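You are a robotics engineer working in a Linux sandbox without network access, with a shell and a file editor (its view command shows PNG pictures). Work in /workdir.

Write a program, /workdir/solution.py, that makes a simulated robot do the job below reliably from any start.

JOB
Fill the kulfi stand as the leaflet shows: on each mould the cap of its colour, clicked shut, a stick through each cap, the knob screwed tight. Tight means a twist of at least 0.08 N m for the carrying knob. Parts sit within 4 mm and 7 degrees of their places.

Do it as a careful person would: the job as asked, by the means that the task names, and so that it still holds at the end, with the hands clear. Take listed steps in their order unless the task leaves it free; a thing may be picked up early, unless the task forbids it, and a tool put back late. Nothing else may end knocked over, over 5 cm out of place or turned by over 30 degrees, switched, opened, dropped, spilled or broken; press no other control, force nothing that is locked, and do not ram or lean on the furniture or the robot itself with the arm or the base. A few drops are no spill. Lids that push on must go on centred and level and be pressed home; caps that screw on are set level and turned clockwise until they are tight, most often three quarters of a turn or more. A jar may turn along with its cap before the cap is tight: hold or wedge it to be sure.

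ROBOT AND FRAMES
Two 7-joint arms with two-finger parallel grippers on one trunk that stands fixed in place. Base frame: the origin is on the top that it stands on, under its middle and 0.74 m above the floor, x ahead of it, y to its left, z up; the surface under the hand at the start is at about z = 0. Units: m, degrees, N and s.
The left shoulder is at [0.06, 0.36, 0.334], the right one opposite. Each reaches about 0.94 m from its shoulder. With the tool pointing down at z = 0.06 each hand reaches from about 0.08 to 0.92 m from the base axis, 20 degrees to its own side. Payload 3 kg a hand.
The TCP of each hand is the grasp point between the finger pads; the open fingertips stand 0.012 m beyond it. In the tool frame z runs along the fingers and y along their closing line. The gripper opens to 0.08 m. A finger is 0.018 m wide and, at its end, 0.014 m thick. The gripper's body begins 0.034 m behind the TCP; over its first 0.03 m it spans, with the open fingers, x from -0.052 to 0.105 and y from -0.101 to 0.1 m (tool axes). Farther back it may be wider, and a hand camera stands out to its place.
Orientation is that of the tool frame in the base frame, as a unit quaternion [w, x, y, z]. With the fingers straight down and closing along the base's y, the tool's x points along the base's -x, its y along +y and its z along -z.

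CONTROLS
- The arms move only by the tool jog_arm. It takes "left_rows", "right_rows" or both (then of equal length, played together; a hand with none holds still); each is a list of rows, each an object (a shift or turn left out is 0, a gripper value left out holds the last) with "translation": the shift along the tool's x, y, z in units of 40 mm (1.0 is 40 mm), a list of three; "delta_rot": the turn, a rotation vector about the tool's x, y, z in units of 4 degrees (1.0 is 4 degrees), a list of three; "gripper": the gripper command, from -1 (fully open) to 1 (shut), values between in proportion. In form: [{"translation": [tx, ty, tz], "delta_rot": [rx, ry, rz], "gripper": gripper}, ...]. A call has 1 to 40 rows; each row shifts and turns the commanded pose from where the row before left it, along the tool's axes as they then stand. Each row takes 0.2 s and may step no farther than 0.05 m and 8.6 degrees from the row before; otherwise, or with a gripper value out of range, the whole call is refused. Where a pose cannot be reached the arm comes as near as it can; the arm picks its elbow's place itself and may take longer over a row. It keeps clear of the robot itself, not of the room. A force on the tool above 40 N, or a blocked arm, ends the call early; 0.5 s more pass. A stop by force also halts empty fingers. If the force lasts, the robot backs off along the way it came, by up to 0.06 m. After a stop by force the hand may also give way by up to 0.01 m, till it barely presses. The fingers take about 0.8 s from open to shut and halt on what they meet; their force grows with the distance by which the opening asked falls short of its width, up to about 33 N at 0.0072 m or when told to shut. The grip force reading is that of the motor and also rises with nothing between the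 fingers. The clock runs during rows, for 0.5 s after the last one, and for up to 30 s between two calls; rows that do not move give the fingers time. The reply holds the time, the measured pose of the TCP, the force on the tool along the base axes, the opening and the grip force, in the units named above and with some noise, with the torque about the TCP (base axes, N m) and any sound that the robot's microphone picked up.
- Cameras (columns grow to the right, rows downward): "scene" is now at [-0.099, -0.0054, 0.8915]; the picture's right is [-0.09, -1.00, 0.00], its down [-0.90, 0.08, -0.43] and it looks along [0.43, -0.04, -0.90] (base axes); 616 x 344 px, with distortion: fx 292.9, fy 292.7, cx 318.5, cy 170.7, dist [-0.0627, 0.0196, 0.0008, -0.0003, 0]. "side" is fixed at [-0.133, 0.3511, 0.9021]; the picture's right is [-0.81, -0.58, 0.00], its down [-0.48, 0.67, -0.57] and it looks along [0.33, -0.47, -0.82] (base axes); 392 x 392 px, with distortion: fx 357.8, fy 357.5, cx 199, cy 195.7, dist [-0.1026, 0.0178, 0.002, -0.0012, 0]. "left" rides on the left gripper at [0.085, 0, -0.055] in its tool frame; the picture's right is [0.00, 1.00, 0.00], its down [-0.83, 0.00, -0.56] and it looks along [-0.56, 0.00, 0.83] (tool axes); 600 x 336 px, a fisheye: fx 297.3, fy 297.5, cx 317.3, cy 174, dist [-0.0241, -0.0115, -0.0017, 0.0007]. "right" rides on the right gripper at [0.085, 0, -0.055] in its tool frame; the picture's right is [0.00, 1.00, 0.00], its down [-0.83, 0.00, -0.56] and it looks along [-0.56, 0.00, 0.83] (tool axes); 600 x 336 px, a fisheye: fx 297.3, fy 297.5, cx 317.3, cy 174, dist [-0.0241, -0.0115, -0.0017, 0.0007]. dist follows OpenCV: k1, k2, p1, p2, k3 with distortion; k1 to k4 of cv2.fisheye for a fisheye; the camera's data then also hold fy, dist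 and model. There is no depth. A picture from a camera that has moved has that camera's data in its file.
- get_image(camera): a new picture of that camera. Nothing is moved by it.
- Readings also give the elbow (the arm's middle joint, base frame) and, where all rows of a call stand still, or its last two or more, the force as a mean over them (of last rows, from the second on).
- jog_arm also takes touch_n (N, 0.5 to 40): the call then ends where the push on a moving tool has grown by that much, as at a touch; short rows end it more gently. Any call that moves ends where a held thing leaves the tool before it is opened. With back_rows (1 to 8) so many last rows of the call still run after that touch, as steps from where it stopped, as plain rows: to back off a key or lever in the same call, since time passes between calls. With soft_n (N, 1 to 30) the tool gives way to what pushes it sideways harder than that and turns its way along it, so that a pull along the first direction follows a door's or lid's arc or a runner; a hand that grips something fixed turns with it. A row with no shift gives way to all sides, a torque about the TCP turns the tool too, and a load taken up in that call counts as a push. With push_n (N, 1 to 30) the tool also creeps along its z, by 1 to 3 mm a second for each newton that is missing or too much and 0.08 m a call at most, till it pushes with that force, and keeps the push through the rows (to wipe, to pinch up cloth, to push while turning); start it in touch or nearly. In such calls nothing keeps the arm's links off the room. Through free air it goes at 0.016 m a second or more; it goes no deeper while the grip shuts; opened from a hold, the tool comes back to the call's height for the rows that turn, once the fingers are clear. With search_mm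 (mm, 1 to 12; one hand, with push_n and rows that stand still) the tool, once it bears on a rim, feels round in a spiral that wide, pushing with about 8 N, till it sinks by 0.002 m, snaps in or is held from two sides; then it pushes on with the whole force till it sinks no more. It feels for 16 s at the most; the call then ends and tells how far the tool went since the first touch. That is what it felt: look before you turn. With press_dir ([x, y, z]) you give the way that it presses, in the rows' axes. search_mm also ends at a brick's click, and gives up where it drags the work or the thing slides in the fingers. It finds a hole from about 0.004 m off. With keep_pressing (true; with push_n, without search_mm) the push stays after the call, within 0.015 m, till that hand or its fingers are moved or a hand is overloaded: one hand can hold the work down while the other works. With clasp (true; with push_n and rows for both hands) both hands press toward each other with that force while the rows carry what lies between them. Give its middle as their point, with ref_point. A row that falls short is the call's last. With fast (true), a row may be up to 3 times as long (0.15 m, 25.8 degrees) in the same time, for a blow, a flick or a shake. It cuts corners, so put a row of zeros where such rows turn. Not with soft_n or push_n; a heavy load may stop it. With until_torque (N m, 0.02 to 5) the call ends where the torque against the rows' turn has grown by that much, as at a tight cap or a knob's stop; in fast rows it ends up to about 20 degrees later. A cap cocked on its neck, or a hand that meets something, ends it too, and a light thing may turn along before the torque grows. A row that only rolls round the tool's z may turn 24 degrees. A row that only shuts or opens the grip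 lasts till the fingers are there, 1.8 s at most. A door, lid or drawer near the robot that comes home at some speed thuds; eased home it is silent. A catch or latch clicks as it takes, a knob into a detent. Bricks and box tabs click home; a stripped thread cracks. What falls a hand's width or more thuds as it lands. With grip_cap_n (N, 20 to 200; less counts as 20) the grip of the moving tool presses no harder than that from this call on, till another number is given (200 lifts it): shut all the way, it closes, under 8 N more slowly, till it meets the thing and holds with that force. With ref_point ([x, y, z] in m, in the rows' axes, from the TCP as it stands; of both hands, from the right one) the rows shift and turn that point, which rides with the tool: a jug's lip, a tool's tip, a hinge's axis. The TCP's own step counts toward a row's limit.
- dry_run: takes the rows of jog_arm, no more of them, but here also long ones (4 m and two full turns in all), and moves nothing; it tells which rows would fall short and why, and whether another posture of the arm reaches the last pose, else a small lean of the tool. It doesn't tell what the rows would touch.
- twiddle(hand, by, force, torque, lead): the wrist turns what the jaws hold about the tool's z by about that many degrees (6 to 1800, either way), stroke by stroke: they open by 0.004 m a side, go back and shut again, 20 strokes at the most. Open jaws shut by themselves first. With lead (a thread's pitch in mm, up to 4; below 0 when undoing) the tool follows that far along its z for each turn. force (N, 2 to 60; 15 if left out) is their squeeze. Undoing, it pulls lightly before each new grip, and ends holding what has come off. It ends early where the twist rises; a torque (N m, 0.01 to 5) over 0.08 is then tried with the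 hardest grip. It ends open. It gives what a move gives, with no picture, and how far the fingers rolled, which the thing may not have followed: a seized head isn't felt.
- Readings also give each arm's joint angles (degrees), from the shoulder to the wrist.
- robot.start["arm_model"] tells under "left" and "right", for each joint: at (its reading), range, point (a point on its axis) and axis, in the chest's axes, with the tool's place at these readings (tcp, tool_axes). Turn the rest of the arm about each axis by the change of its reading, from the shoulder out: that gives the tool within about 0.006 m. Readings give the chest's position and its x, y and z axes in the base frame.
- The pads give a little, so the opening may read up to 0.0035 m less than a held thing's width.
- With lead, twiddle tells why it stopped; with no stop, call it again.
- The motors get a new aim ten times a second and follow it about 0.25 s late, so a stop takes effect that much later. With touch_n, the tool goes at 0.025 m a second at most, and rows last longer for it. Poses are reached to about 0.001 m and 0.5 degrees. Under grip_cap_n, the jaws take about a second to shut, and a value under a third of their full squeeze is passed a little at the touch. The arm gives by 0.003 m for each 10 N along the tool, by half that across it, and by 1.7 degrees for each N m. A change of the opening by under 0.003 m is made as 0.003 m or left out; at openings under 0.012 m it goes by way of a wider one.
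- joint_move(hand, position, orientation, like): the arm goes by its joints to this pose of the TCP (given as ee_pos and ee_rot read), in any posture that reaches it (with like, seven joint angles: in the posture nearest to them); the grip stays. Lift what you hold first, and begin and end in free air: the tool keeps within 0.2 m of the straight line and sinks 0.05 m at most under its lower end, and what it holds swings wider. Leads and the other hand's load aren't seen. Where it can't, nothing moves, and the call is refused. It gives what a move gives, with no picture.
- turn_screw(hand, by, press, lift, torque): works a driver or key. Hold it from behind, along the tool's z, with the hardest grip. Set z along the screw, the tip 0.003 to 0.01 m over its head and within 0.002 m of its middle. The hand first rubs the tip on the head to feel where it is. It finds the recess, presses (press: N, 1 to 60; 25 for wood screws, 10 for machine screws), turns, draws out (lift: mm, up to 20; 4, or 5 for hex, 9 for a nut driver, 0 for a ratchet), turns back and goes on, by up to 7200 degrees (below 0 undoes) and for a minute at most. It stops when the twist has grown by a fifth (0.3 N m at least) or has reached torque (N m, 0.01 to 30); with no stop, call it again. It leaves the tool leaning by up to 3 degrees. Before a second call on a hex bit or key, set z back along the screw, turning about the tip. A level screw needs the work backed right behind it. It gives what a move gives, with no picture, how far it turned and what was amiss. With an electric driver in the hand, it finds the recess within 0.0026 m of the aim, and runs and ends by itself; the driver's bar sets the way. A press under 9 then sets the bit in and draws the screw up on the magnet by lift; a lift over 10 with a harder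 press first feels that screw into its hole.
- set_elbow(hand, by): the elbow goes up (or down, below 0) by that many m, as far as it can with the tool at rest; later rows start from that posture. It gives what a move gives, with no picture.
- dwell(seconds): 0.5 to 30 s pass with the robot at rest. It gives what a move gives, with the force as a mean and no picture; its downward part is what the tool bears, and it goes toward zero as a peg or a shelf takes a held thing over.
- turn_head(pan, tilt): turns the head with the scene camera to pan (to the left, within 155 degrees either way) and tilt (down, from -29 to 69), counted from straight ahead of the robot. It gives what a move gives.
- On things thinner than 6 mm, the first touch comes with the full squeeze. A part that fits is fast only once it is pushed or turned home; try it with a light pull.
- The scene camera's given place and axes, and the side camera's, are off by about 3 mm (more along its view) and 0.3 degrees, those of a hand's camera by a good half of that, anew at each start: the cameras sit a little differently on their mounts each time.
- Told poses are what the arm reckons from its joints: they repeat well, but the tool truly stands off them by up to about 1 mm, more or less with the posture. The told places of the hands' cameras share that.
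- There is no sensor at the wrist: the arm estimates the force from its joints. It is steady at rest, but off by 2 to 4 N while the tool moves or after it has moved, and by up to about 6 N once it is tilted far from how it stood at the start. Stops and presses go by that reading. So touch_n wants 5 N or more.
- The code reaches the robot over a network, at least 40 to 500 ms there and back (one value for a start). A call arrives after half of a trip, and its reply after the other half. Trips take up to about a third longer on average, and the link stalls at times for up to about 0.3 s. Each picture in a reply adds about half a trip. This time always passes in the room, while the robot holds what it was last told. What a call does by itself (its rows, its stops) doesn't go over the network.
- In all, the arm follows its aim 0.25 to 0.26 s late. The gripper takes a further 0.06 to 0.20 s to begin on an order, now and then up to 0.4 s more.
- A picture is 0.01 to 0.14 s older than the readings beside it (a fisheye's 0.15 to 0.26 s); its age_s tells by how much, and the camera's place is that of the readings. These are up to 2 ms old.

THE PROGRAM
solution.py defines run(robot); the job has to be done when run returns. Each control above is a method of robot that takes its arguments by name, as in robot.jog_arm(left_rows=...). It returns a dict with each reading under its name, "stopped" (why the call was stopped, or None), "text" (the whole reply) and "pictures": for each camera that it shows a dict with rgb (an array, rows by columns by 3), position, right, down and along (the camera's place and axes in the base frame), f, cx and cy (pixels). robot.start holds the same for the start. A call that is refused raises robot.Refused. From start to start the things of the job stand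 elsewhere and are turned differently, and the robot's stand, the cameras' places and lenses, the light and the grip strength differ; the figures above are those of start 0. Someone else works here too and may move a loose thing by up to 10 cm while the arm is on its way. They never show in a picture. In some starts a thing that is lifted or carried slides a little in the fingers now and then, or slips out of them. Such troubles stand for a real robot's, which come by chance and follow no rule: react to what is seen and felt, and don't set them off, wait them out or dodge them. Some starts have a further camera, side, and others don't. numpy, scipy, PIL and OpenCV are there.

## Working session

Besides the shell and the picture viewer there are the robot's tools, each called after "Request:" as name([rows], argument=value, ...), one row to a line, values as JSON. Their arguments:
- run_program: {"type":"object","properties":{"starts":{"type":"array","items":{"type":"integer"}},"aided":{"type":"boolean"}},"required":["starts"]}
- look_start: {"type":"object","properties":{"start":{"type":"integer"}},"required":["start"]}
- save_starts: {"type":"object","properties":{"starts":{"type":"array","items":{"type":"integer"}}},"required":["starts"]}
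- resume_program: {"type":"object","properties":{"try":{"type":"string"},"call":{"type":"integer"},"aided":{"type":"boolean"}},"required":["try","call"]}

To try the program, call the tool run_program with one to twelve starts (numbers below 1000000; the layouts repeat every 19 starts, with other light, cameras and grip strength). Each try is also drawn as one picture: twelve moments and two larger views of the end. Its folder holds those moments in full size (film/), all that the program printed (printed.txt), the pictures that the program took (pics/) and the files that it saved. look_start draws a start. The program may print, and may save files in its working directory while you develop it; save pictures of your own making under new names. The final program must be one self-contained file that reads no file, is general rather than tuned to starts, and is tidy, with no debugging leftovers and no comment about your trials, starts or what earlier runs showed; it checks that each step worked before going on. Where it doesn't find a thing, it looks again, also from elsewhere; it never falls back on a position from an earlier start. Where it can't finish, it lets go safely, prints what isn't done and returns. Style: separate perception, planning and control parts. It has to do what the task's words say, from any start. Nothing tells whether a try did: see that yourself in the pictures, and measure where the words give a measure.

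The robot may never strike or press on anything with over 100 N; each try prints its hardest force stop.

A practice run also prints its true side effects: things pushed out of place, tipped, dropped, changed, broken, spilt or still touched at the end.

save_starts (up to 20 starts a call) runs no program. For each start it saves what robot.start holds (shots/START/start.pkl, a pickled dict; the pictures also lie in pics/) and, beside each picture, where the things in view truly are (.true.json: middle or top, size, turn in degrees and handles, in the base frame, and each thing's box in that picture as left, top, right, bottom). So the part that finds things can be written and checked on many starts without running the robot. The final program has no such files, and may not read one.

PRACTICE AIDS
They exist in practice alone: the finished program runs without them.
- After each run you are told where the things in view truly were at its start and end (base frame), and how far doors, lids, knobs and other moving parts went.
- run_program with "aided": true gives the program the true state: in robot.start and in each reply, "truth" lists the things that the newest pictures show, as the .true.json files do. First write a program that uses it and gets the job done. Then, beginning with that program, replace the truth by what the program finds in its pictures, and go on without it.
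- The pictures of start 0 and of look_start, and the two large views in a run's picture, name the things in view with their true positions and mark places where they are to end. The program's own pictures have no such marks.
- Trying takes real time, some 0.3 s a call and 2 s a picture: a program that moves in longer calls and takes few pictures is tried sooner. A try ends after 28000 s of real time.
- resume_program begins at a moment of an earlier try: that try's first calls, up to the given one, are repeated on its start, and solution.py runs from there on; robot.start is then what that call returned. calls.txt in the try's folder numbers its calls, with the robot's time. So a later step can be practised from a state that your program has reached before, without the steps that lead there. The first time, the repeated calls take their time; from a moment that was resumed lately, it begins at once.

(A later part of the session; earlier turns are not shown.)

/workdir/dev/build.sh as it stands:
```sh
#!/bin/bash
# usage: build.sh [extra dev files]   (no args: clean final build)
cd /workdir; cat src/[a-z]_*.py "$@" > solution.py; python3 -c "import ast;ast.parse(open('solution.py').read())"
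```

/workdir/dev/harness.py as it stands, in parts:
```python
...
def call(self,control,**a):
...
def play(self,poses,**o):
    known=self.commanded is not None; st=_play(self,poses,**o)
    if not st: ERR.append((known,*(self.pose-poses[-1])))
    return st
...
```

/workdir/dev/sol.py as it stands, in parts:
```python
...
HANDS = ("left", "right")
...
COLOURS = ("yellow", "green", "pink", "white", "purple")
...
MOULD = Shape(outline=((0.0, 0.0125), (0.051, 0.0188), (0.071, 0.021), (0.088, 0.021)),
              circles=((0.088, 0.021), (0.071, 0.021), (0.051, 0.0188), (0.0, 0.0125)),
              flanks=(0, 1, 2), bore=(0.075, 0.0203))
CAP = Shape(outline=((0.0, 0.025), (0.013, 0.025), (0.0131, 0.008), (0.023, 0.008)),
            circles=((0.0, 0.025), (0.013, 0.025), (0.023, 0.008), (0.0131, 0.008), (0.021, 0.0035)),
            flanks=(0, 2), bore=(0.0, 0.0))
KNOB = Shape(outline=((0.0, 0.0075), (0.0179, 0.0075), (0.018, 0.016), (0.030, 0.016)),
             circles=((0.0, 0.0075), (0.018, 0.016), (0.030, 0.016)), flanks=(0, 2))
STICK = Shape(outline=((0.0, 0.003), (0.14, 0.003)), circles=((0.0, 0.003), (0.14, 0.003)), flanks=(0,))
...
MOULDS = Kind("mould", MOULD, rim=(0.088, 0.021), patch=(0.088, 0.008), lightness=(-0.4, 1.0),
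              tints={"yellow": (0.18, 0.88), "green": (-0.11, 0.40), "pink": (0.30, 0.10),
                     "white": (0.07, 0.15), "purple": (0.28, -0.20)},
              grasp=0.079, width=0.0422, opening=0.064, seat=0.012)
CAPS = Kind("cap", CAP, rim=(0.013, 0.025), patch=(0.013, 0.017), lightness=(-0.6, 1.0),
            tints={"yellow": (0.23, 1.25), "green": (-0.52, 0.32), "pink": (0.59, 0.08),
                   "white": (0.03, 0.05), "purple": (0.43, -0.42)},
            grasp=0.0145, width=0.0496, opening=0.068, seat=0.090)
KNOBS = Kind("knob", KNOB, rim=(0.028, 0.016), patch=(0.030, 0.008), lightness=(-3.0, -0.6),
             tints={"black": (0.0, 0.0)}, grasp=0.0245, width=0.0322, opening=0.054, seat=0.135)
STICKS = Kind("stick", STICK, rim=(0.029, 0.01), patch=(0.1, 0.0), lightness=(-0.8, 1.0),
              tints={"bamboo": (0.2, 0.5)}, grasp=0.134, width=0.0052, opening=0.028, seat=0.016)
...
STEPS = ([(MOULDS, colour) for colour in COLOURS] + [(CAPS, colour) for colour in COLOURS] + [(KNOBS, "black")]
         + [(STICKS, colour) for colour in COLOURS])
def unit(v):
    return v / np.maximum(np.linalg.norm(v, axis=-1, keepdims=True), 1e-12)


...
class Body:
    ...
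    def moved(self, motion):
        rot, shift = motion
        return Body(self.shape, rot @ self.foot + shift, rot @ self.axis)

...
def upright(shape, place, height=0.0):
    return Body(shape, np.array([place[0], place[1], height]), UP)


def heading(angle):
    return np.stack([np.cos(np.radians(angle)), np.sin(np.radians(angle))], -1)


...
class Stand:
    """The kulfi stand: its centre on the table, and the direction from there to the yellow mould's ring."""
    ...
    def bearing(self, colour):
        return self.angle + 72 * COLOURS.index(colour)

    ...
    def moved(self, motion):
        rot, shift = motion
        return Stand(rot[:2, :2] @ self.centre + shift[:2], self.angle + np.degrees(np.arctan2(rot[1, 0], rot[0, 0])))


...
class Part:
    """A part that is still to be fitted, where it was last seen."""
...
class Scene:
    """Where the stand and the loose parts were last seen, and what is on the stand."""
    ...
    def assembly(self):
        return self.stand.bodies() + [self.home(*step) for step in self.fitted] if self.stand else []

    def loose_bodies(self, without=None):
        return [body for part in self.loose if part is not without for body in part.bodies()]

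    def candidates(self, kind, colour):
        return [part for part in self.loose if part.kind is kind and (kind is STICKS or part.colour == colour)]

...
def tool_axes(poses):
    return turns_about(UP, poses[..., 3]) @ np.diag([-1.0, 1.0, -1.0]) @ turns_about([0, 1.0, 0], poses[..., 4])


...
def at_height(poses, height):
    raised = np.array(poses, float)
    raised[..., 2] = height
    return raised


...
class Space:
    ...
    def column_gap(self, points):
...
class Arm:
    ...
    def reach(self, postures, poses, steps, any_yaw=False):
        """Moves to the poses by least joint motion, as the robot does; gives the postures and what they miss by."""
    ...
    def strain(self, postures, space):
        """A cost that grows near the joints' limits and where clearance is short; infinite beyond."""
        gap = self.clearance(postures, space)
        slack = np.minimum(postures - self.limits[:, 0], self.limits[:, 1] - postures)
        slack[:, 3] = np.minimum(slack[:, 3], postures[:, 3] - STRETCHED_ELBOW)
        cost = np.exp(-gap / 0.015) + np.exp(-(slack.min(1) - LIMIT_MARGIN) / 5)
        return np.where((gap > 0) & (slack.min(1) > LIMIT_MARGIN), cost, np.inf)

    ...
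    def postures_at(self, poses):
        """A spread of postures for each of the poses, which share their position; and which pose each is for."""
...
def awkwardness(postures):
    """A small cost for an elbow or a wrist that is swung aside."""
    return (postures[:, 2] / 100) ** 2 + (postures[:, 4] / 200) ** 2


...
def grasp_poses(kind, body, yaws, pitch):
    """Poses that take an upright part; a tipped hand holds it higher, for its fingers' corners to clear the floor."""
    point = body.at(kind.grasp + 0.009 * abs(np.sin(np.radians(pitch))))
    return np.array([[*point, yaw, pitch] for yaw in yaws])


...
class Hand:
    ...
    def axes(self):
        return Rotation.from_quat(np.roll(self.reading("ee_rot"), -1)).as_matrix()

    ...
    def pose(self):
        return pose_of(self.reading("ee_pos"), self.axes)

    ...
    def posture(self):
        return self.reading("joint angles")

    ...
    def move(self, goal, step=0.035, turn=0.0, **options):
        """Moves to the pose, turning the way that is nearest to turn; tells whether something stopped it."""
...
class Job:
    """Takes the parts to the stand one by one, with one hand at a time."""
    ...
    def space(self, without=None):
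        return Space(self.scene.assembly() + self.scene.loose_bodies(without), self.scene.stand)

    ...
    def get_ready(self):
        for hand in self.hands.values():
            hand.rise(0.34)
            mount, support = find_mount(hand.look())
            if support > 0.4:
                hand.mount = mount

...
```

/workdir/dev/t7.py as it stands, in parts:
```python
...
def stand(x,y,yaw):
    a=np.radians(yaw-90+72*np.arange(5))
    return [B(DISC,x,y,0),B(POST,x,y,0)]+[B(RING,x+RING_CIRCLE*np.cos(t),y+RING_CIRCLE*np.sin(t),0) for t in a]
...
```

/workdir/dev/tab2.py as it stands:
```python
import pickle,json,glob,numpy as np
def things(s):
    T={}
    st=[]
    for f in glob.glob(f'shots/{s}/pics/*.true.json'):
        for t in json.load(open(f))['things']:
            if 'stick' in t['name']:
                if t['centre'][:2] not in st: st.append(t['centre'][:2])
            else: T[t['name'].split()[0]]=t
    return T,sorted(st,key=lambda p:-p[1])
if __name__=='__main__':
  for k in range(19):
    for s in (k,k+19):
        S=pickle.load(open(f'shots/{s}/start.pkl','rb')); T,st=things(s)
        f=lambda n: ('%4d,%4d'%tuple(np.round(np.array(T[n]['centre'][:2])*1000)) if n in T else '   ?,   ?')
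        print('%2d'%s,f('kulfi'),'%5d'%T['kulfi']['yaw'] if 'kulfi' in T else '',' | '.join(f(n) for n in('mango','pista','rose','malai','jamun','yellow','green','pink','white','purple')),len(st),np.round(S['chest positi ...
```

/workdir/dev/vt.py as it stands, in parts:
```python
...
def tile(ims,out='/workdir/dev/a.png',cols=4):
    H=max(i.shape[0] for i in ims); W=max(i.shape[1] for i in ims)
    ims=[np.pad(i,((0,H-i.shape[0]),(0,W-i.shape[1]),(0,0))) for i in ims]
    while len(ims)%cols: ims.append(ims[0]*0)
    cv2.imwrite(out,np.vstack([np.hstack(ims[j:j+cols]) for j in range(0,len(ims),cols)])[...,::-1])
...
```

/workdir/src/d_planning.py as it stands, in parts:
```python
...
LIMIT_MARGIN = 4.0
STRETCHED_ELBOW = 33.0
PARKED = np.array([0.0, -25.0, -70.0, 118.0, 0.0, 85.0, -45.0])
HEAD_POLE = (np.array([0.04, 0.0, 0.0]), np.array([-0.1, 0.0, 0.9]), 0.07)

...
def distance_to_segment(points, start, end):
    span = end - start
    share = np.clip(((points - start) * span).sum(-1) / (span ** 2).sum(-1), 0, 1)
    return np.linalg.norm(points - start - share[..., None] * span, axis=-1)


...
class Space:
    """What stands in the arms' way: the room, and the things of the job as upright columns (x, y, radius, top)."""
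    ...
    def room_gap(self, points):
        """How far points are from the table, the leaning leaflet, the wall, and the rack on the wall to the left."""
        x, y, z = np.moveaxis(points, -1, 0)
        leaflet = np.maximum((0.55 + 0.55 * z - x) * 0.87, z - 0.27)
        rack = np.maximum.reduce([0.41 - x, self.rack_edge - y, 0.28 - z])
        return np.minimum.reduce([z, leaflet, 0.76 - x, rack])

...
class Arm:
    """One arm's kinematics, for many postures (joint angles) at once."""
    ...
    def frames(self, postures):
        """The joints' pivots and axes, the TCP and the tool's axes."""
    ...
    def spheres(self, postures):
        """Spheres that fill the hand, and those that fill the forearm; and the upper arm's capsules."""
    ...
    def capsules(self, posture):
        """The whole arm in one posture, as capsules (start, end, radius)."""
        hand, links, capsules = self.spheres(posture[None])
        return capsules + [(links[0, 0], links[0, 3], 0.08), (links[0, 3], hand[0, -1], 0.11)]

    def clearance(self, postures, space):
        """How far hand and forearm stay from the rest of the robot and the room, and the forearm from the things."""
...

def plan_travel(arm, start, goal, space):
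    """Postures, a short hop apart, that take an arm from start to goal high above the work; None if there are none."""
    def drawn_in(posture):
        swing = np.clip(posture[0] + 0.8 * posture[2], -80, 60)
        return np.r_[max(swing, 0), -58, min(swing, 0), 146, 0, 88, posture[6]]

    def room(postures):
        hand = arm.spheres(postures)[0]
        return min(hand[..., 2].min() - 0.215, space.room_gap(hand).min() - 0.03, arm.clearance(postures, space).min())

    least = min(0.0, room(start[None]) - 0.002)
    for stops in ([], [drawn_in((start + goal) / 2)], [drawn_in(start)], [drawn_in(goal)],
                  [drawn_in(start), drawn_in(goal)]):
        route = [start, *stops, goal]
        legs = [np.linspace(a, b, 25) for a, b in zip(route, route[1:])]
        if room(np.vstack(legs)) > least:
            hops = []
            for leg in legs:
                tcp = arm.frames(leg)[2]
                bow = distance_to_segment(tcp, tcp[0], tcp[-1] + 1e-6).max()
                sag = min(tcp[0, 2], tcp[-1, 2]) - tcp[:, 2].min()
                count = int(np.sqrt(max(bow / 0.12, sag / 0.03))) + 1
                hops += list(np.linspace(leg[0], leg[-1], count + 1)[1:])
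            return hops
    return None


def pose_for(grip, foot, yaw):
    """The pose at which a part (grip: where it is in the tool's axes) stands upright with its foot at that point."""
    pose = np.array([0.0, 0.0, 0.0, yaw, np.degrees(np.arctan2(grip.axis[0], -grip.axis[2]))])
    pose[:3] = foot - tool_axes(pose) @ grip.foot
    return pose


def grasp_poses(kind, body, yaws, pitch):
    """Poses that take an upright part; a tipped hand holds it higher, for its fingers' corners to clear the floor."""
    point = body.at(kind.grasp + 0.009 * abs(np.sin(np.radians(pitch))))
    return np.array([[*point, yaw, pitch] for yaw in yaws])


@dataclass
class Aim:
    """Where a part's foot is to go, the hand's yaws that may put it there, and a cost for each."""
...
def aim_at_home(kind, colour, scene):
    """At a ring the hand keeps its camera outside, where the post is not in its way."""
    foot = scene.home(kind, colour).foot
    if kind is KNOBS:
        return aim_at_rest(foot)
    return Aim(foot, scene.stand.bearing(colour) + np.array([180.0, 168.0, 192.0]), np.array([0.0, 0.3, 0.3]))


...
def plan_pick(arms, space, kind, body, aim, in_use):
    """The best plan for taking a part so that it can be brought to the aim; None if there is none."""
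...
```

```bash
cd /workdir; python3 - <<'EOF'
import re
p='src/d_planning.py'; s=open(p).read()
a=s.index('def plan_travel('); b=s.index('def pose_for(')
s=s[:a]+'''def plan_travel(arm, start, goal, space):
    """Postures, a short hop apart, that take an arm from start to goal high above the work; None if there are none."""
    def drawn_in(posture):
        swing = np.clip(posture[0] + 0.8 * posture[2], -80, 60)
        return np.r_[max(swing, 0), -58, min(swing, 0), 146, 0, 88, posture[6]]

    def room(postures):
        hand = arm.spheres(postures)[0]
        return np.minimum.reduce([hand[..., 2].min(1) - 0.215, space.room_gap(hand).min(1) - 0.03,
                                  arm.clearance(postures, space)])

    def free(starts, ends):
        way = np.linspace(starts, ends, 25)
        return room(way.reshape(-1, 7)).reshape(way.shape[:-1]).min(0) > least

    def length(starts, ends):
        return np.linalg.norm((ends - starts) * [1, 1, 1, 1, 0.5, 0.5, 0.2], axis=-1)

    least, route = min(0.0, room(start[None])[0] - 0.002), [start, goal]
    if not free(start, goal):
        random = np.random.default_rng(2)
        anchors = np.array([start, goal, drawn_in(start), drawn_in(goal)])
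        stops = random.dirichlet([0.5] * 4, 500) @ anchors + random.normal(0, 12, (500, 7))
        stops = np.clip(np.vstack([anchors, stops]), arm.limits[:, 0] + 8, arm.limits[:, 1] - 8)
        stops = stops[(room(stops) > 0.01) & (stops[:, 3] > STRETCHED_ELBOW + 10)]
        firsts, lasts = stops[free(start, stops)], stops[free(stops, goal)]
        firsts, lasts = np.repeat(firsts, len(lasts), 0), np.tile(lasts, (len(firsts), 1))
        between = length(firsts, lasts)
        order = np.argsort(length(start, firsts) + between + length(lasts, goal) + 40 * (between > 0))[:1000]
        order = order[free(firsts[order], lasts[order])]
        if not len(order):
            return None
        route = [start, firsts[order[0]], *[lasts[order[0]]] * bool(between[order[0]]), goal]
    hops = []
    for first, last in zip(route, route[1:]):
        tcp = arm.frames(np.linspace(first, last, 25))[2]
        bow = distance_to_segment(tcp, tcp[0], tcp[-1] + 1e-6).max()
        sag = min(tcp[0, 2], tcp[-1, 2]) - tcp[:, 2].min()
        hops += list(np.linspace(first, last, int(np.sqrt(max(bow / 0.12, sag / 0.03))) + 2)[1:])
    return hops


'''+s[b:]
s=s.replace('''        """The whole arm in one posture, as capsules (start, end, radius)."""
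        hand, links, capsules = self.spheres(posture[None])
        return capsules + [(links[0, 0], links[0, 3], 0.08), (links[0, 3], hand[0, -1], 0.11)]
''','''        """The whole arm in one posture as capsules (start, end, radius), with the berth that the other arm gives it."""
        hand, links, capsules = self.spheres(posture[None])
        capsules += [(links[0, 0], links[0, 3], 0.08), (links[0, 3], hand[0, -1], 0.11)]
        return [(start, end, radius + BERTH) for start, end, radius in capsules]
''')
s=s.replace("STRETCHED_ELBOW = 33.0\n","STRETCHED_ELBOW = 33.0\nBERTH = 0.05\n")
s=s.replace('''    return Aim(foot, scene.stand.bearing(colour) + np.array([180.0, 168.0, 192.0]), np.array([0.0, 0.3, 0.3]))''',
'''    aside = np.array([0.0, -12.0, 12.0] + [-45.0, 45.0] * (kind is STICKS))
    return Aim(foot, scene.stand.bearing(colour) + 180 + aside, np.sqrt(np.abs(aside) / 130))''')
open(p,'w').write(s)
EOF
cat dev/vt.py | head -30
cat > dev/t3.py <<'EOF'
from vt import *
from tab2 import things
names=dict(mango=0,pista=1,rose=2,malai=3,jamun=4)
def truth_scene(s):
    T,st=things(s); sc=Scene(); sc.stand=Stand(np.array(T['kulfi']['centre'][:2]),(T['kulfi']['yaw']-90-144)%72+144.)
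    for n,k in names.items(): sc.loose.append(Part(MOULDS,COLOURS[k],upright(MOULD,T[n]['centre'],T[n]['foot_top_z'][0])))
    for n in COLOURS: sc.loose.append(Part(CAPS,n,upright(CAP,T[n]['centre'],0.004)))
    y,p=np.array(T['yellow']['centre']),np.array(T['pink']['centre']); sc.loose.append(Part(KNOBS,'black',upright(KNOB,y+0.1035*unit(y-p),0.004)))
    for x in st: sc.loose.append(Part(STICKS,'bamboo',upright(STICK,x,0.004)))
    return sc
def arms_of(s):
    S=pickle.load(open(f'shots/{s}/start.pkl','rb'))
    arms={h:Arm(S['arm_model'][h],np.array(S['chest position'])) for h in HANDS}
    for h,o in(('left','right'),('right','left')): arms[h].neighbours+=arms[o].capsules(PARKED)
    return arms
if __name__=='__main__':
  for s in map(int,sys.argv[1:]):
    sc=truth_scene(s); arms=arms_of(s)
    use='right'; out=[]; t=time.time()
    for kind,c in STEPS:
        part=sc.candidates(kind,c)[0]; sp=Space(sc.assembly()+sc.loose_bodies(part),sc.stand)
        pl=plan_pick(arms,sp,kind,part.body,aim_at_home(kind,c,sc),use)
        if pl is None: out.append('NONE')
        else:
            use=pl.hand; ok=plan_travel(arms[use],PARKED,pl.posture,sp) is not None
            out.append('%s%s:%.1f%s'%(use[0],'%+d'%pl.pose[4] if pl.pose[4] else '',pl.cost,'' if ok else '!T'))
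        sc.loose.remove(part); sc.fitted.append((kind,c))
    print(s,' '.join(out[:5]),'|',' '.join(out[5:10]),'|',out[10],'|',' '.join(out[11:]),'%.0fs'%(time.time()-t),flush=True)
EOF
dev/build.sh; (python3 dev/t3.py 0 1 2 3 4 5 6 7 8 9 > /tmp/a.txt & python3 dev/t3.py 10 11 12 13 14 15 16 17 18 > /tmp/b.txt; wait); cat /tmp/a.txt /tmp/b.txt
```

```text
import sys,pickle,glob,json,time
import numpy as np
np.set_printoptions(precision=4,suppress=True,linewidth=200)
src=''.join(open(f).read() for f in sorted(glob.glob('/workdir/src/[a-z]_*.py')))
open('/workdir/dev/sol.py','w').write(src)
sys.path.insert(0,'/workdir/dev')
from sol import *
import sol
def tile(ims,out='/workdir/dev/a.png',cols=4):
    H=max(i.shape[0] for i in ims); W=max(i.shape[1] for i in ims)
    ims=[np.pad(i,((0,H-i.shape[0]),(0,W-i.shape[1]),(0,0))) for i in ims]
    while len(ims)%cols: ims.append(ims[0]*0)
    cv2.imwrite(out,np.vstack([np.hstack(ims[j:j+cols]) for j in range(0,len(ims),cols)])[...,::-1])
def draw(v,pts,size=450,label='',full=False,pad=8,gamma=0.75):
    if not isinstance(pts,list): pts=[pts]
    uv=[v.project(p) for p in pts if len(p)]; H,W=v.rgb.shape[:2]
    if full or not uv: lo,hi=np.array([0,0]),np.array([W,H])
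    else:
        a=np.vstack(uv); lo=np.clip(a.min(0)-pad,0,[W-8,H-8]).astype(int); hi=np.clip(a.max(0)+pad,lo+8,[W,H]).astype(int)
    z=size/max(hi-lo); im=(255*(v.rgb[lo[1]:hi[1],lo[0]:hi[0]]/255)**gamma).astype(np.uint8); im=cv2.resize(im,None,fx=z,fy=z,interpolation=cv2.INTER_CUBIC)
    for u,c in zip(uv,[(255,0,0),(0,255,255),(255,0,255),(0,255,0),(255,128,0)]*20):
        for q in (u-lo+0.5)*z-0.5: cv2.circle(im,(int(round(q[0])),int(round(q[1]))),1,c,-1)
    im=np.ascontiguousarray(im[::-1,::-1]); cv2.putText(im,label,(3,14),0,0.45,(255,255,0),1); return im
def logview(p,mount=CAMERA_MOUNT):
    h=p['cam']; return View(p,p['read'][h+'_ee_pos'],p['read'][h+'_gripper_width'],mount)
def startview(S,h,mount=CAMERA_MOUNT): return View(S['pictures'][h],S[h+'_ee_pos'],0.08,mount)
0 r:0.5 r:0.9 r:0.2 r:0.0 NONE | l:2.7!T l-14:5.2!T l:1.1!T l:2.4!T r-26:8.1 | r-14:3.6 | r:1.0 r:1.2 r:0.6 r:0.5 r:0.9 19s
1 r:0.3 l:1.9 r:0.9 r:0.0 NONE | l:1.5 l:1.8!T l:1.0 l:0.3 l:2.2 | l:0.5 | l:0.2 l:0.8!T l:0.2 r:1.4 r:1.1 23s
2 r:0.3 r:0.8 r:0.3 r:0.0 r-26:4.9 | l:1.9!T l:3.2!T l:1.0!T l:0.7!T r-26:8.3 | r:3.5 | r:0.4 r:0.9 r:0.5 r:0.4 r:0.9 20s
3 r:0.2 r:0.2 r:0.1 r:0.1 r:1.3 | l:1.8!T l:2.2!T l:1.0!T l:0.4!T l-26:5.4!T | r:3.9 | r:0.4 r:0.3 r:0.3 r:0.5 r:0.6 21s
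4 r:0.4 l:2.4!T r:1.0 r:0.0 r-26:5.1 | l:1.7 l:1.8 l:1.0 l:0.3 l:0.9 | l:0.4 | l:0.2 l:0.8 l:0.1 r:1.3 r:0.8 24s
5 r:0.3 l:1.6 r:0.9 r:0.1 r-26:5.0 | l:1.5 l:2.2 l:1.1 l:0.5 l:2.6 | l:0.6 | l:0.2 l:0.3 l:0.4 r:1.5 r:1.1 25s
6 r:0.3 l:1.9 r:0.9 r:0.0 r-26:4.6 | l:1.6 l:4.4 l:0.9 l:1.2 l:1.9 | l-14:1.9 | l:0.2 l:0.8 l:0.1 r:1.4 r:0.9 23s
7 r:2.4 l:1.9 r-14:2.5 r:0.1 r-26:4.7 | r:2.3 l:2.9 l:0.9 l:0.5 l:2.5 | l:0.6 | l:1.0 l:0.7 l:0.2 l:0.2 l:0.9 25s
8 r:0.2 r:0.5 r:0.1 r:0.0 NONE | l:1.9!T l:3.4!T l:1.1!T l:0.7!T l-26:5.7!T | l-26:3.1!T | l:0.2!T l:0.8!T r:1.2 r:0.5 r:0.8 22s
9 r:0.2 r-14:1.8 r:0.1 r:0.0 r-14:4.9 | l:1.8 l:4.6 l:1.0 l:0.9 l-26:6.3 | l:0.5 | l:0.2 l:0.7 l:0.1 r:1.6 r:1.1 23s
10 r-14:3.7 l:3.5 r-14:2.9 r:0.3 r-26:4.3 | l:2.7 l:2.2 l:1.1 l:0.5 l-14:7.4 | l:0.6 | l:0.9 l:0.8 l:0.2 l:0.2 l:1.1 25s
11 r:0.3 l:1.5 r:0.9 r:0.0 r-26:3.9 | l:1.9 l:2.4 l:1.2 l:0.5 l:2.6 | l:0.4 | l:0.2 l:0.4 l:0.2 r:1.5 r:1.1 25s
12 r:0.6 l:2.5!T r:1.0 r:0.0 l-14:6.3 | l:0.9 l:2.3 l:0.8 l:0.5 l:4.3 | l:0.5 | l:0.3 l:0.7 l:0.2 l:0.2 r:2.1 26s
13 r:0.9 l:3.1!T r:1.1 r:0.1 r-14:3.5 | l:1.6 l:1.4 l:1.0 l:0.3 l:0.8 | l:0.4 | l:0.2 l:0.7 l:0.2 l:0.1 r:1.4 25s
14 r:1.1 r:0.9 r:0.1 r:0.1 r-14:4.1 | l:1.9!T l-26:6.3!T l:1.2!T l-14:3.2!T NONE | r+14:4.8 | l:1.0!T l:1.2!T r:1.7 r:0.8 r:0.7 25s
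15 r:0.2 r:0.2 r:0.1 r:0.1 r-14:4.6 | l:1.6!T l:2.4!T l:0.8!T l:0.4!T l-14:4.4!T | l-26:3.1!T | l:0.2!T r:1.1 r:0.3 r:0.5 r:0.8 25s
16 r:1.7 l:2.8 r-14:3.3 r:0.0 r-26:6.4 | r:2.3 l:2.5 l:1.0 l:0.6 l:3.2 | l:0.6 | l:0.7 l:0.7 l:0.1 l:0.2 l:1.4 26s
17 r:0.4 l:1.9 r:1.0 r:0.0 r-26:3.9 | l:1.8!T l:2.7 l:1.1 l:0.5 l:2.0 | l-14:1.9 | l:0.2 l:0.6 l:0.2 r:1.4 r:1.0 22s
18 r:0.2 r:0.3 r:0.1 r:0.1 NONE | l:1.8!T l-14:5.2!T l:1.0!T l:1.1!T NONE | r+14:4.8 | r:0.5 r:0.8 r:0.6 r:0.6 r:1.0 19s
```

```bash
cd /workdir; cat > dev/t13.py <<'EOF'
from vt import *
from t3 import truth_scene, arms_of
def detail(arm,q,space):
    hand,links,own=arm.spheres(q[None]); out={}
    out['room']=(np.minimum(space.room_gap(links),space.column_gap(links))-0.062).min()
    for i,(a,b,r) in enumerate(own+arm.neighbours):
        out[f'h{i}']=(distance_to_segment(hand,a,b)-r-0.022).min()
        if i!=2: out[f'l{i}']=(distance_to_segment(links,a,b)-r-0.058).min()
    return ' '.join(f'{k}:{v:.3f}' for k,v in sorted(out.items(),key=lambda kv:kv[1])[:3])+' handz %.3f'%hand[...,2].min()+' rg %.3f'%space.room_gap(hand).min()
if __name__=='__main__':
  for s,n in ((0,5),(0,4),(2,4),(3,7),(4,1),(11,4)):
    sc=truth_scene(s); arms=arms_of(s)
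    print(s,'bases',arms['left'].base,arms['right'].base,'stand',sc.stand)
    for kind,c in STEPS[:n]: sc.loose.remove(sc.candidates(kind,c)[0]); sc.fitted.append((kind,c))
    kind,c=STEPS[n]; part=sc.candidates(kind,c)[0]; sp=Space(sc.assembly()+sc.loose_bodies(part),sc.stand)
    pl=plan_pick(arms,sp,kind,part.body,aim_at_home(kind,c,sc),'right'); print('  ',kind.name,c,part.body.foot,pl)
    if pl: print('   entry',detail(arms[pl.hand],pl.posture,sp),'| parked',detail(arms[pl.hand],PARKED,sp))
    aim=aim_at_home(kind,c,sc)
    for pitch in (0,-14):
        poses=grasp_poses(kind,part.body,[0.],pitch); axes=tool_axes(poses[0]); ends,costs=aim.poses(kind,part.body.moved((axes.T,-axes.T@poses[0,:3])),sp)
        for h,arm in arms.items():
            q,i=arm.postures_at(ends) if len(ends) else ([],[])
            if len(q):
                st=arm.strain(q,sp)+awkwardness(q); j=np.argmin(st) if np.isfinite(st).any() else np.argmax(arm.clearance(q,sp)); print('   end',pitch,h,'%.1f'%st[j],q[j].round(),detail(arm,q[j],sp))
  print(arms['left'].limits.T, arms['right'].limits.T)
EOF
python3 dev/t13.py
```

```text
0 bases [0.0599 0.3601 0.3341] [ 0.0599 -0.3599  0.3341] stand Stand(centre=array([ 0.342, -0.079]), angle=173.0)
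   cap yellow [ 0.337 -0.384  0.004] Plan(hand='left', pose=array([  0.337 ,  -0.384 ,   0.0185, -30.    ,   0.    ]), posture=array([69.423 , 27.2231,  0.2042, 83.7452, -0.0963, 69.0345, 39.6374]), cost=np.float64(2.654947832769408))
   entry h5:0.037 h4:0.053 h6:0.058 handz 0.310 rg 0.310 | parked room:0.187 l0:0.194 l1:0.195 handz 0.384 rg 0.179
   end 0 left 0.0 [ 63.  14.   0. 141.  -0.  26.  68.] h3:0.097 l3:0.109 l5:0.144 handz 0.104 rg 0.104
   end 0 right 0.3 [ 53.  -1.  -0. 163.  -0.  18.  72.] l3:0.084 h3:0.089 l0:0.096 handz 0.105 rg 0.105
   end -14 left 0.0 [ 64.  13.  -2. 143. -36.  19.  89.] h3:0.076 l3:0.111 l5:0.120 handz 0.107 rg 0.107
   end -14 right 0.3 [ 48.  -1.   1. 163. -49.  15. 104.] h3:0.076 l0:0.096 l1:0.106 handz 0.107 rg 0.107
0 bases [0.0599 0.3601 0.3341] [ 0.0599 -0.3599  0.3341] stand Stand(centre=array([ 0.342, -0.079]), angle=173.0)
   mould purple [0.164 0.201 0.   ] None
   end 0 left 0.0 [ 54.  13.   0. 144.  -0.  22. -12.] h3:0.142 l3:0.153 l0:0.160 handz 0.091 rg 0.091
   end 0 right 0.3 [ 99.  15. -43. 148.  27.  23.  99.] l3:0.099 l1:0.129 h3:0.142 handz 0.091 rg 0.091
   end -14 left 0.1 [ 48.  13.   9. 152.  20.   2. -30.] l3:0.126 l0:0.135 h3:0.137 handz 0.093 rg 0.093
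   end -14 right 0.3 [  16.   17.   36.  140.  -28.   41. -194.] l3:0.130 h3:0.131 l1:0.161 handz 0.093 rg 0.093
2 bases [0.0601 0.36   0.3339] [ 0.0601 -0.36    0.3339] stand Stand(centre=array([ 0.367, -0.092]), angle=145.0)
   mould purple [0.219 0.29  0.004] Plan(hand='right', pose=array([  0.219 ,   0.29  ,   0.0869, 150.    , -26.    ]), posture=array([ 31.064 ,  24.2624,  45.2837, 101.0898,  10.1048,  55.7069, -82.4968]), cost=np.float64(4.9117324628532835))
   entry h5:0.010 h4:0.017 h6:0.022 handz 0.307 rg 0.135 | parked l0:0.194 l1:0.195 h1:0.276 handz 0.384 rg 0.384
   end 0 left 0.0 [ 51.  19.  -1. 136.   1.  26. -69.] l3:0.179 l0:0.189 room:0.196 handz 0.091 rg 0.091
   end 0 right 0.1 [  26.   14.   18.  144.  -11.   23. -188.] l0:0.160 l1:0.162 l3:0.167 handz 0.091 rg 0.091
   end -14 left 0.0 [ 48.  18.   1. 137.  33.  24. -99.] l3:0.182 l0:0.185 room:0.191 handz 0.093 rg 0.093
   end -14 right 0.1 [  34.   17.   11.  135.  -10.   43. -187.] l3:0.189 room:0.191 l0:0.193 handz 0.093 rg 0.093
3 bases [0.06   0.3602 0.3341] [ 0.06   -0.3598  0.3341] stand Stand(centre=array([ 0.401, -0.057]), angle=192.0)
   cap pink [ 0.364 -0.256  0.004] Plan(hand='left', pose=array([  0.364 ,  -0.256 ,   0.0185, -45.    ,   0.    ]), posture=array([ 75.1466,  21.0639, -13.3002,  93.8494,   5.2088,  65.7004,  15.5627]), cost=np.float64(1.8000918803363501))
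   entry h4:0.095 h5:0.095 h6:0.100 handz 0.310 rg 0.287 | parked room:0.187 l0:0.194 l1:0.194 handz 0.384 rg 0.179
   end 0 left 0.0 [  47.   27.    1.  117.   -0.   35. -144.] room:0.153 l0:0.194 l3:0.194 handz 0.104 rg 0.073
   end 0 right 0.0 [  35.   14.   -0.  140.    0.   26. -121.] room:0.153 l0:0.174 l1:0.184 handz 0.105 rg 0.078
   end -14 left 0.0 [  46.   33.    1.  105.    3.   56. -170.] room:0.121 l0:0.194 l3:0.198 handz 0.107 rg 0.071
   end -14 right 0.0 [  30.   15.    2.  136.   21.   36. -130.] room:0.121 l0:0.189 l1:0.199 handz 0.107 rg 0.071
4 bases [0.0599 0.3601 0.3341] [ 0.0599 -0.3599  0.3341] stand Stand(centre=array([0.422, 0.033]), angle=183.0)
   mould green [0.43  0.371 0.004] Plan(hand='left', pose=array([  0.43 ,   0.371,   0.083, 120.   ,   0.   ]), posture=array([ 129.0018,   43.047 , -134.4426,  150.095 ,   32.04  ,   66.7247,   91.7981]), cost=np.float64(2.4460850749777423))
   entry l3:0.067 l1:0.120 room:0.139 handz 0.310 rg 0.169 | parked room:0.187 l0:0.194 l1:0.195 handz 0.384 rg 0.179
   end 0 left 0.1 [ 77.  23. -27. 133.  21.  29.  97.] l3:0.136 l1:0.193 room:0.193 handz 0.091 rg 0.091
   end 0 right 0.0 [ 44.  15.  -0. 141.   0.  23. -43.] l0:0.170 l3:0.178 l1:0.180 handz 0.091 rg 0.091
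   end -14 left 0.4 [  11.   30.   40.  123.  -38.   51. -195.] room:0.184 l0:0.194 l1:0.199 handz 0.093 rg 0.093
   end -14 right 0.1 [ 37.  15.   9. 148.  24.   4. -41.] l0:0.147 l1:0.155 l3:0.157 handz 0.093 rg 0.093
11 bases [0.0599 0.3599 0.3343] [ 0.0599 -0.3601  0.3343] stand Stand(centre=array([0.392, 0.026]), angle=157.0)
   mould purple [0.246 0.353 0.004] Plan(hand='right', pose=array([   0.246 ,    0.353 ,    0.0869, -180.    ,  -26.    ]), posture=array([  38.9802,   31.5546,   38.2486,   85.9554,    6.2248,   75.8328, -107.8025]), cost=np.float64(3.888979280863621))
   entry h5:0.019 h4:0.028 h6:0.033 handz 0.307 rg 0.212 | parked l0:0.194 l1:0.195 h1:0.276 handz 0.385 rg 0.385
   end 0 left 0.0 [ 38.  10.   0. 150.  -0.  20. -68.] l0:0.140 l1:0.150 room:0.200 handz 0.091 rg 0.091
   end 0 right 0.1 [  33.   27.   20.  124.  -17.   32. -189.] l3:0.182 l5:0.186 l0:0.194 handz 0.091 rg 0.091
   end -14 left 0.1 [  40.   10.    0.  150.   42.   19. -107.] l0:0.141 l1:0.151 room:0.188 handz 0.093 rg 0.093
   end -14 right 0.1 [  41.   30.   14.  113.  -14.   52. -189.] l5:0.161 room:0.188 l0:0.194 handz 0.093 rg 0.093
[[-164.  -99. -164.    6. -164.  -33. -209.]
 [ 164.   99.  164.  174.  164.  179.  119.]] [[-164.  -99. -164.    6. -164.  -33. -209.]
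 [ 164.   99.  164.  174.  164.  179.  119.]]
```

```bash
cd /workdir; cat > dev/e8.py <<'EOF'

def run(robot):
    job=Job(robot); R=[]
    for a in job.arms.values(): a.neighbours=a.neighbours[:1]
    job.get_ready(); job.use('right'); h=job.hand; sp=Space()
    base=np.array([0.06,0.36])
    for ang in (-55,-25,0,18):
        for yaw in (60,105,150,195):
            for z in (0.115,0.24):
                p0=np.r_[base+0.30*heading(ang),0.3,yaw,0]
                q,i=h.arm.postures_at(p0[None])
                if not len(q): continue
                c=h.arm.strain(q,sp)+3*awkwardness(q)
                if not np.isfinite(c).any(): continue
                try:
                    h.call('joint_move',hand='right',position=p0[:3].tolist(),orientation=np.roll(Rotation.from_matrix(tool_axes(p0)).as_quat(),1).tolist(),like=q[c.argmin()].tolist()); h.commanded=None
                    h.move(at_height(p0,z))
                    rec=[(h.pose,h.posture,'')]; 
                    for r in np.arange(0.28,0.11,-0.02):
                        p=np.r_[base+r*heading(ang),z,yaw,0]; h.play(p[None]); txt=[l for l in h.readings['text'].split('\n') if 'reach' in l or 'stopped' in l]
                        rec.append((h.pose,h.posture,' '.join(txt)))
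                        if txt: break
                    R.append((ang,yaw,z,rec,job.hands['left'].posture)); h.commanded=None
                    h.move(at_height(p0,z)); h.move(p0)
                except Trouble as t: print(ang,yaw,z,str(t)[:100]); h.commanded=None
                pickle.dump(R,open('probe.pkl','wb'))
EOF
dev/build.sh dev/harness.py dev/e8.py
```

```text
(no output)
```

Request:
run_program(starts=[0], aided=true)

```text
start 0: the program crashed; ended at 5 s after 6 calls; force stops 0; side effects: none; picture: runs/016_start0/film.png
truly, at the start (base frame, m): kulfi stand middle [0.342, -0.079, 0.074], turned -169.0 degrees; mango mould middle [0.303, 0.115, 0.048], turned -90.0 degrees; bamboo stick middle [0.426, -0.292, 0.074], turned -83.0 degrees; pista mould middle [0.443, 0.275, 0.048], turned -90.0 degrees; bamboo stick middle [0.432, -0.341, 0.074], turned -83.0 degrees; rose mould middle [0.378, 0.185, 0.048], turned -90.0 degrees; bamboo stick middle [0.439, -0.391, 0.074], turned -83.0 degrees; malai mould middle [0.448, 0.115, 0.048], turned 121.0 degrees; bamboo stick middle [0.445, -0.441, 0.074], turned -83.0 degrees; jamun mould middle [0.164, 0.201, 0.044], turned 107.0 degrees; bamboo stick middle [0.451, -0.49, 0.074], turned -83.0 degrees; yellow mould cap middle [0.337, -0.384, 0.016], turned -83.0 degrees; green mould cap middle [0.248, -0.4, 0.016], turned -83.0 degrees; pink mould cap middle [0.331, -0.299, 0.016], turned -83.0 degrees; white mould cap middle [0.243, -0.315, 0.016], turned -83.0 degrees; purple mould cap middle [0.264, -0.483, 0.016], turned -83.0 degrees
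truly, at the end (base frame, m): kulfi stand middle [0.342, -0.079, 0.074], turned -169.0 degrees; mango mould middle [0.303, 0.115, 0.048], turned -90.0 degrees; bamboo stick middle [0.426, -0.292, 0.074], turned -83.0 degrees; pista mould middle [0.443, 0.275, 0.048], turned -90.0 degrees; bamboo stick middle [0.432, -0.341, 0.074], turned -83.0 degrees; rose mould middle [0.378, 0.185, 0.048], turned -90.0 degrees; bamboo stick middle [0.439, -0.391, 0.074], turned -83.0 degrees; malai mould middle [0.448, 0.115, 0.048], turned 121.0 degrees; bamboo stick middle [0.445, -0.441, 0.074], turned -83.0 degrees; jamun mould middle [0.164, 0.201, 0.044], turned 107.0 degrees; bamboo stick middle [0.451, -0.49, 0.074], turned -83.0 degrees; yellow mould cap middle [0.337, -0.384, 0.016], turned -83.0 degrees; green mould cap middle [0.248, -0.4, 0.016], turned -83.0 degrees; pink mould cap middle [0.331, -0.299, 0.016], turned -83.0 degrees; white mould cap middle [0.243, -0.315, 0.016], turned -83.0 degrees; purple mould cap middle [0.264, -0.483, 0.016], turned -83.0 degrees
Traceback (most recent call last):
  File "solution.py", line 1423, in run
    job.get_ready(); job.use('right'); h=job.hand; sp=Space()
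                     ~~~~~~~^^^^^^^^^
  File "solution.py", line 1135, in use
    self.hands[HANDS[1 - HANDS.index(side)]].travel(PARKED, self.space())
    ~~~~~~~~~~~~~~~~~~~~~~~~~~~~~~~~~~~~~~~~~~~~~~~^^^^^^^^^^^^^^^^^^^^^^
  File "solution.py", line 1057, in travel
    raise Trouble(f"no free way for the {self.side} arm")
<run_path>.Trouble: no free way for the left arm
```

```bash
cd /workdir; python3 - <<'EOF'
p='src/d_planning.py'; s=open(p).read()
a=s.index('def plan_travel('); b=s.index('def pose_for(')
s=s[:a]+'''def plan_travel(arm, start, goal, space):
    """Postures, a short hop apart, that take an arm from start to goal high above the work; None if there are none."""
    def drawn_in(posture):
        swing = np.clip(posture[0] + 0.8 * posture[2], -80, 60)
        return np.r_[max(swing, 0), -58, min(swing, 0), 146, 0, 88, posture[6]]

    def room(postures):
        hand = arm.spheres(postures)[0]
        return np.minimum.reduce([hand[..., 2].min(1) - 0.215, space.room_gap(hand).min(1) - 0.03,
                                  arm.clearance(postures, space)])

    least, random = min(0.0, room(np.array([start, goal])).min() - 0.002), np.random.default_rng(2)
    anchors = np.array([start, goal, drawn_in(start), drawn_in(goal)])
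    for stops, count in ((0, 1), (1, 300), (2, 1500)):
        between = random.dirichlet([0.4] * 4, (count, stops)) @ anchors + random.normal(0, 8, (count, stops, 7))
        between = np.clip(between, arm.limits[:, 0] + 8, arm.limits[:, 1] - 8)
        routes = np.concatenate([np.tile(start, (count, 1, 1)), between, np.tile(goal, (count, 1, 1))], 1)
        for leg in range(stops + 1):
            way = np.linspace(routes[:, leg], routes[:, leg + 1], 25)
            routes = routes[room(way.reshape(-1, 7)).reshape(way.shape[:2]).min(0) > least]
        if len(routes):
            lengths = np.linalg.norm(np.diff(routes, axis=1) * [1, 1, 1, 1, 0.5, 0.5, 0.2], axis=2).sum(1)
            return short_hops(arm, routes[lengths.argmin()])
    return None


def short_hops(arm, route):
    """Divides a route of postures so that on each hop the tool keeps near a straight line."""
    hops = []
    for first, last in zip(route, route[1:]):
        tcp = arm.frames(np.linspace(first, last, 25))[2]
        bow = distance_to_segment(tcp, tcp[0], tcp[-1] + 1e-6).max()
        sag = min(tcp[0, 2], tcp[-1, 2]) - tcp[:, 2].min()
        hops += list(np.linspace(first, last, int(np.sqrt(max(bow / 0.12, sag / 0.03))) + 2)[1:])
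    return hops


'''+s[b:]
open(p,'w').write(s)
EOF
cat > dev/t14.py <<'EOF'
from vt import *
from t3 import truth_scene, arms_of
arms=arms_of(0); sp=Space()
for h,q in (('left',[24.8,29.0,6.5,81.0,-3.4,70.2,31.7]),('right',[-28,55,99,117,-55,82,-194]),('left',[24,71,94,85,-84,89,64]),('left',[129,43,-134.4,150,32,66.7,91.8]),('left',[69.4,27.2,0.2,83.7,-0.1,69,39.6])):
    t=time.time(); r=plan_travel(arms[h],np.array(q,float),PARKED,sp); print(h,None if r is None else np.round(r).astype(int).tolist(),'%.1fs'%(time.time()-t))
EOF
python3 dev/t14.py; dev/build.sh dev/harness.py dev/e8.py
```

```text
left [[21, -63, -19, 144, -12, 91, 7], [0, -25, -70, 118, 0, 85, -45]] 0.1s
right [[-10, 13, 68, 127, -37, 72, -150], [-5, -6, -1, 123, -18, 78, -97], [0, -25, -70, 118, 0, 85, -45]] 0.1s
left [[19, 52, 64, 89, -70, 87, 40], [15, 33, 34, 92, -56, 84, 17], [19, -50, -14, 134, -2, 106, -2], [0, -25, -70, 118, 0, 85, -45]] 0.8s
left None 0.7s
left [[45, -21, -10, 111, 1, 79, 18], [20, -69, -21, 137, 3, 89, -4], [5, -46, -67, 143, -11, 84, -45], [0, -25, -70, 118, 0, 85, -45]] 1.0s
```

Request:
run_program(starts=[0], aided=true)

```text
start 0: the program ran to its end; ended at 320 s after 275 calls; force stops 0; side effects: none; picture: runs/017_start0/film.png
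truly, at the start (base frame, m): kulfi stand middle [0.342, -0.079, 0.074], turned -169.0 degrees; mango mould middle [0.303, 0.115, 0.048], turned -90.0 degrees; bamboo stick middle [0.426, -0.292, 0.074], turned -83.0 degrees; pista mould middle [0.443, 0.275, 0.048], turned -90.0 degrees; bamboo stick middle [0.432, -0.341, 0.074], turned -83.0 degrees; rose mould middle [0.378, 0.185, 0.048], turned -90.0 degrees; bamboo stick middle [0.439, -0.391, 0.074], turned -83.0 degrees; malai mould middle [0.448, 0.115, 0.048], turned 121.0 degrees; bamboo stick middle [0.445, -0.441, 0.074], turned -83.0 degrees; jamun mould middle [0.164, 0.201, 0.044], turned 107.0 degrees; bamboo stick middle [0.451, -0.49, 0.074], turned -83.0 degrees; yellow mould cap middle [0.337, -0.384, 0.016], turned -83.0 degrees; green mould cap middle [0.248, -0.4, 0.016], turned -83.0 degrees; pink mould cap middle [0.331, -0.299, 0.016], turned -83.0 degrees; white mould cap middle [0.243, -0.315, 0.016], turned -83.0 degrees; purple mould cap middle [0.264, -0.483, 0.016], turned -83.0 degrees
truly, at the end (base frame, m): kulfi stand middle [0.342, -0.079, 0.074], turned -169.0 degrees; mango mould middle [0.303, 0.115, 0.048], turned -90.0 degrees; bamboo stick middle [0.426, -0.292, 0.074], turned -83.0 degrees; pista mould middle [0.443, 0.275, 0.048], turned -90.0 degrees; bamboo stick middle [0.432, -0.341, 0.074], turned -83.0 degrees; rose mould middle [0.378, 0.185, 0.048], turned -90.0 degrees; bamboo stick middle [0.439, -0.391, 0.074], turned -83.0 degrees; malai mould middle [0.448, 0.115, 0.048], turned 121.0 degrees; bamboo stick middle [0.445, -0.441, 0.074], turned -83.0 degrees; jamun mould middle [0.164, 0.201, 0.044], turned 107.0 degrees; bamboo stick middle [0.451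, -0.49, 0.074], turned -83.0 degrees; yellow mould cap middle [0.337, -0.384, 0.016], turned -83.0 degrees; green mould cap middle [0.248, -0.4, 0.016], turned -83.0 degrees; pink mould cap middle [0.331, -0.299, 0.016], turned -83.0 degrees; white mould cap middle [0.243, -0.315, 0.016], turned -83.0 degrees; purple mould cap middle [0.264, -0.483, 0.016], turned -83.0 degrees
```

```bash
cd /workdir; head -c 1500 runs/017_start0/printed.txt; cat > dev/t15.py <<'EOF'
from vt import *
from t3 import arms_of
from t13 import detail
sol.BERTH=0.0
arms=arms_of(0); arm=arms['right']; sp=Space()
R=pickle.load(open('runs/017_start0/probe.pkl','rb'))
for ang,yaw,z,rec,ql in R:
    out=f'{ang} {yaw} {z}: '
    sw=None
    for (p0,q0,_),(p,q,txt) in zip(rec,rec[1:]):
        qm,_=arm.reach(q0[None],p[None],5)
        if np.abs(qm[0]-q).max()>3 and sw is None and not txt:
            sw=1; out+=f'SWING r={np.hypot(*(p[:2]-[.06,.36])):.3f} d{np.abs(qm[0]-q).max():.0f} [{detail(arm,qm[0],sp)[:26]}] '
    p,q,txt=rec[-1]
    print(out+f'END r={np.hypot(*(p[:2]-[.06,.36])):.3f} q{q.round().astype(int).tolist()} [{detail(arm,q,sp)[:26]}]',txt[txt.find('(row')+8:][:28])
EOF
python3 dev/t15.py
```

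```text
-55 60 0.115: END r=0.190 q[75, 24, 4, 122, -3, 35, 21] [h4:0.021 l5:0.023 l3:0.033] the arm would meet the robot
-55 60 0.24: END r=0.230 q[68, 6, 9, 125, -1, 48, 17] [h5:0.013 l3:0.044 h4:0.060] the arm would meet the other
-55 105 0.115: END r=0.167 q[76, 26, 5, 118, -4, 36, -22] [l5:0.002 l3:0.026 l4:0.033] the arm would meet the other
-55 105 0.24: SWING r=0.201 d6 [h5:0.038 l3:0.048 l5:0.052] END r=0.175 q[74, 12, 7, 117, -2, 51, -24] [h5:0.014 l5:0.030 l3:0.038] the arm would meet the other
-55 150 0.115: END r=0.166 q[76, 26, 5, 118, -3, 37, -67] [l5:0.001 l3:0.025 l4:0.033] the arm would meet the other
-55 150 0.24: SWING r=0.220 d7 [l3:0.046 h5:0.051 l5:0.069] END r=0.170 q[75, 13, 6, 116, -2, 51, -68] [h5:0.001 l5:0.027 l3:0.036] the arm would meet the other
-55 195 0.115: END r=0.195 q[74, 23, 4, 123, -3, 34, -114] [h4:0.021 l5:0.028 l3:0.035] the arm would meet the robot
-55 195 0.24: SWING r=0.221 d5 [h5:0.023 l3:0.045 h4:0.047] END r=0.205 q[72, 9, 6, 121, -2, 50, -116] [h5:0.011 h4:0.032 h6:0.037] the arm would meet the other
-25 60 0.115: SWING r=0.199 d14 [l5:0.010 h4:0.018 l4:0.049] END r=0.180 q[50, 40, 28, 100, -24, 47, 30] [h4:-0.002 l5:0.022 l4:0.04] the arm would meet the other
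-25 60 0.24: END r=0.178 q[73, 25, 4, 98, -2, 57, 17] [h4:-0.004 h5:0.000 h6:0.00] the arm would meet the other
-25 105 0.115: SWING r=0.200 d11 [l5:0.014 h4:0.048 l4:0.053] END r=0.179 q[52, 39, 26, 100, -23, 46, -16] [l5:0.020 h4:0.030 l4:0.047] the arm would meet the other
-25 105 0.24: END r=0.183 q[70, 25, 6, 98, -4, 57, -27] [h5:0.003 h4:0.032 h6:0.037] the arm would meet the other
-25 150 0.115: SWING r=0.201 d12 [l5:0.013 l4:0.052 l6:0.057] END r=0.140 q[30, 62, 63, 94, -60, 64, -39] [l4:0.007 h4:0.008 l5:0.010] the arm would meet the other
-25 150 0.24: SWING r=0.160 d7 [h5:0.028 h4:0.028 l5:0.030] END r=0.139 q[51, 31, 34, 95, -19, 60, -59] [h4:0.007 h5:0.009 h6:0.012] the arm would meet the other
-25 195 0.115: SWING r=0.201 d10 [l5:0.016 l4:0.054 l6:0.060] END r=0.159 q[41, 46, 43, 97, -38, 52, -96] [l5:0.018 l4:0.026 h4:0.026] the arm would meet the other
-25 195 0.24: SWING r=0.160 d5 [h5:0.025 h4:0.027 l5:0.032] END r=0.140 q[49, 32, 36, 94, -21, 61, -104] [h5:0.007 h4:0.011 h6:0.016] the arm would meet the other
0 60 0.115: SWING r=0.199 d25 [l5:-0.003 l4:0.006 l6:0.01] END r=0.178 q[40, 68, 58, 73, -57, 70, 40] [l5:0.016 h4:0.017 l4:0.033] the arm would meet the other
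0 60 0.24: END r=0.178 q[74, 40, 3, 73, -3, 67, 18] [h4:0.015 h5:0.017 h6:0.020] the arm would meet the other
0 105 0.115: SWING r=0.200 d23 [l5:-0.002 l4:0.007 l6:0.01] END r=0.200 q[56, 54, 27, 74, -25, 58, -19] [l5:0.013 h4:0.022 l4:0.025] the arm would meet the other
0 105 0.24: END r=0.177 q[73, 40, 4, 73, -3, 67, -27] [h4:0.001 h6:0.006 h5:0.008] the arm would meet the other
0 150 0.115: SWING r=0.201 d27 [l5:-0.003 l4:0.004 l6:0.01] END r=0.180 q[41, 66, 56, 73, -54, 68, -50] [l5:0.016 l4:0.032 l6:0.038] the arm would meet the other
0 150 0.24: SWING r=0.161 d32 [l5:0.016 l6:0.018 l4:0.024] END r=0.140 q[42, 55, 60, 73, -47, 77, -50] [h5:0.009 h4:0.013 h6:0.018] the arm would meet the other
0 195 0.115: SWING r=0.201 d25 [l5:-0.002 l4:0.007 l6:0.01] END r=0.181 q[42, 65, 54, 73, -54, 68, -96] [l5:0.015 l4:0.032 l6:0.037] the arm would meet the other
0 195 0.24: SWING r=0.160 d30 [l5:0.017 l6:0.020 l4:0.026] END r=0.139 q[42, 55, 60, 73, -47, 77, -95] [h4:0.008 h6:0.014 h5:0.018] the arm would meet the other
```

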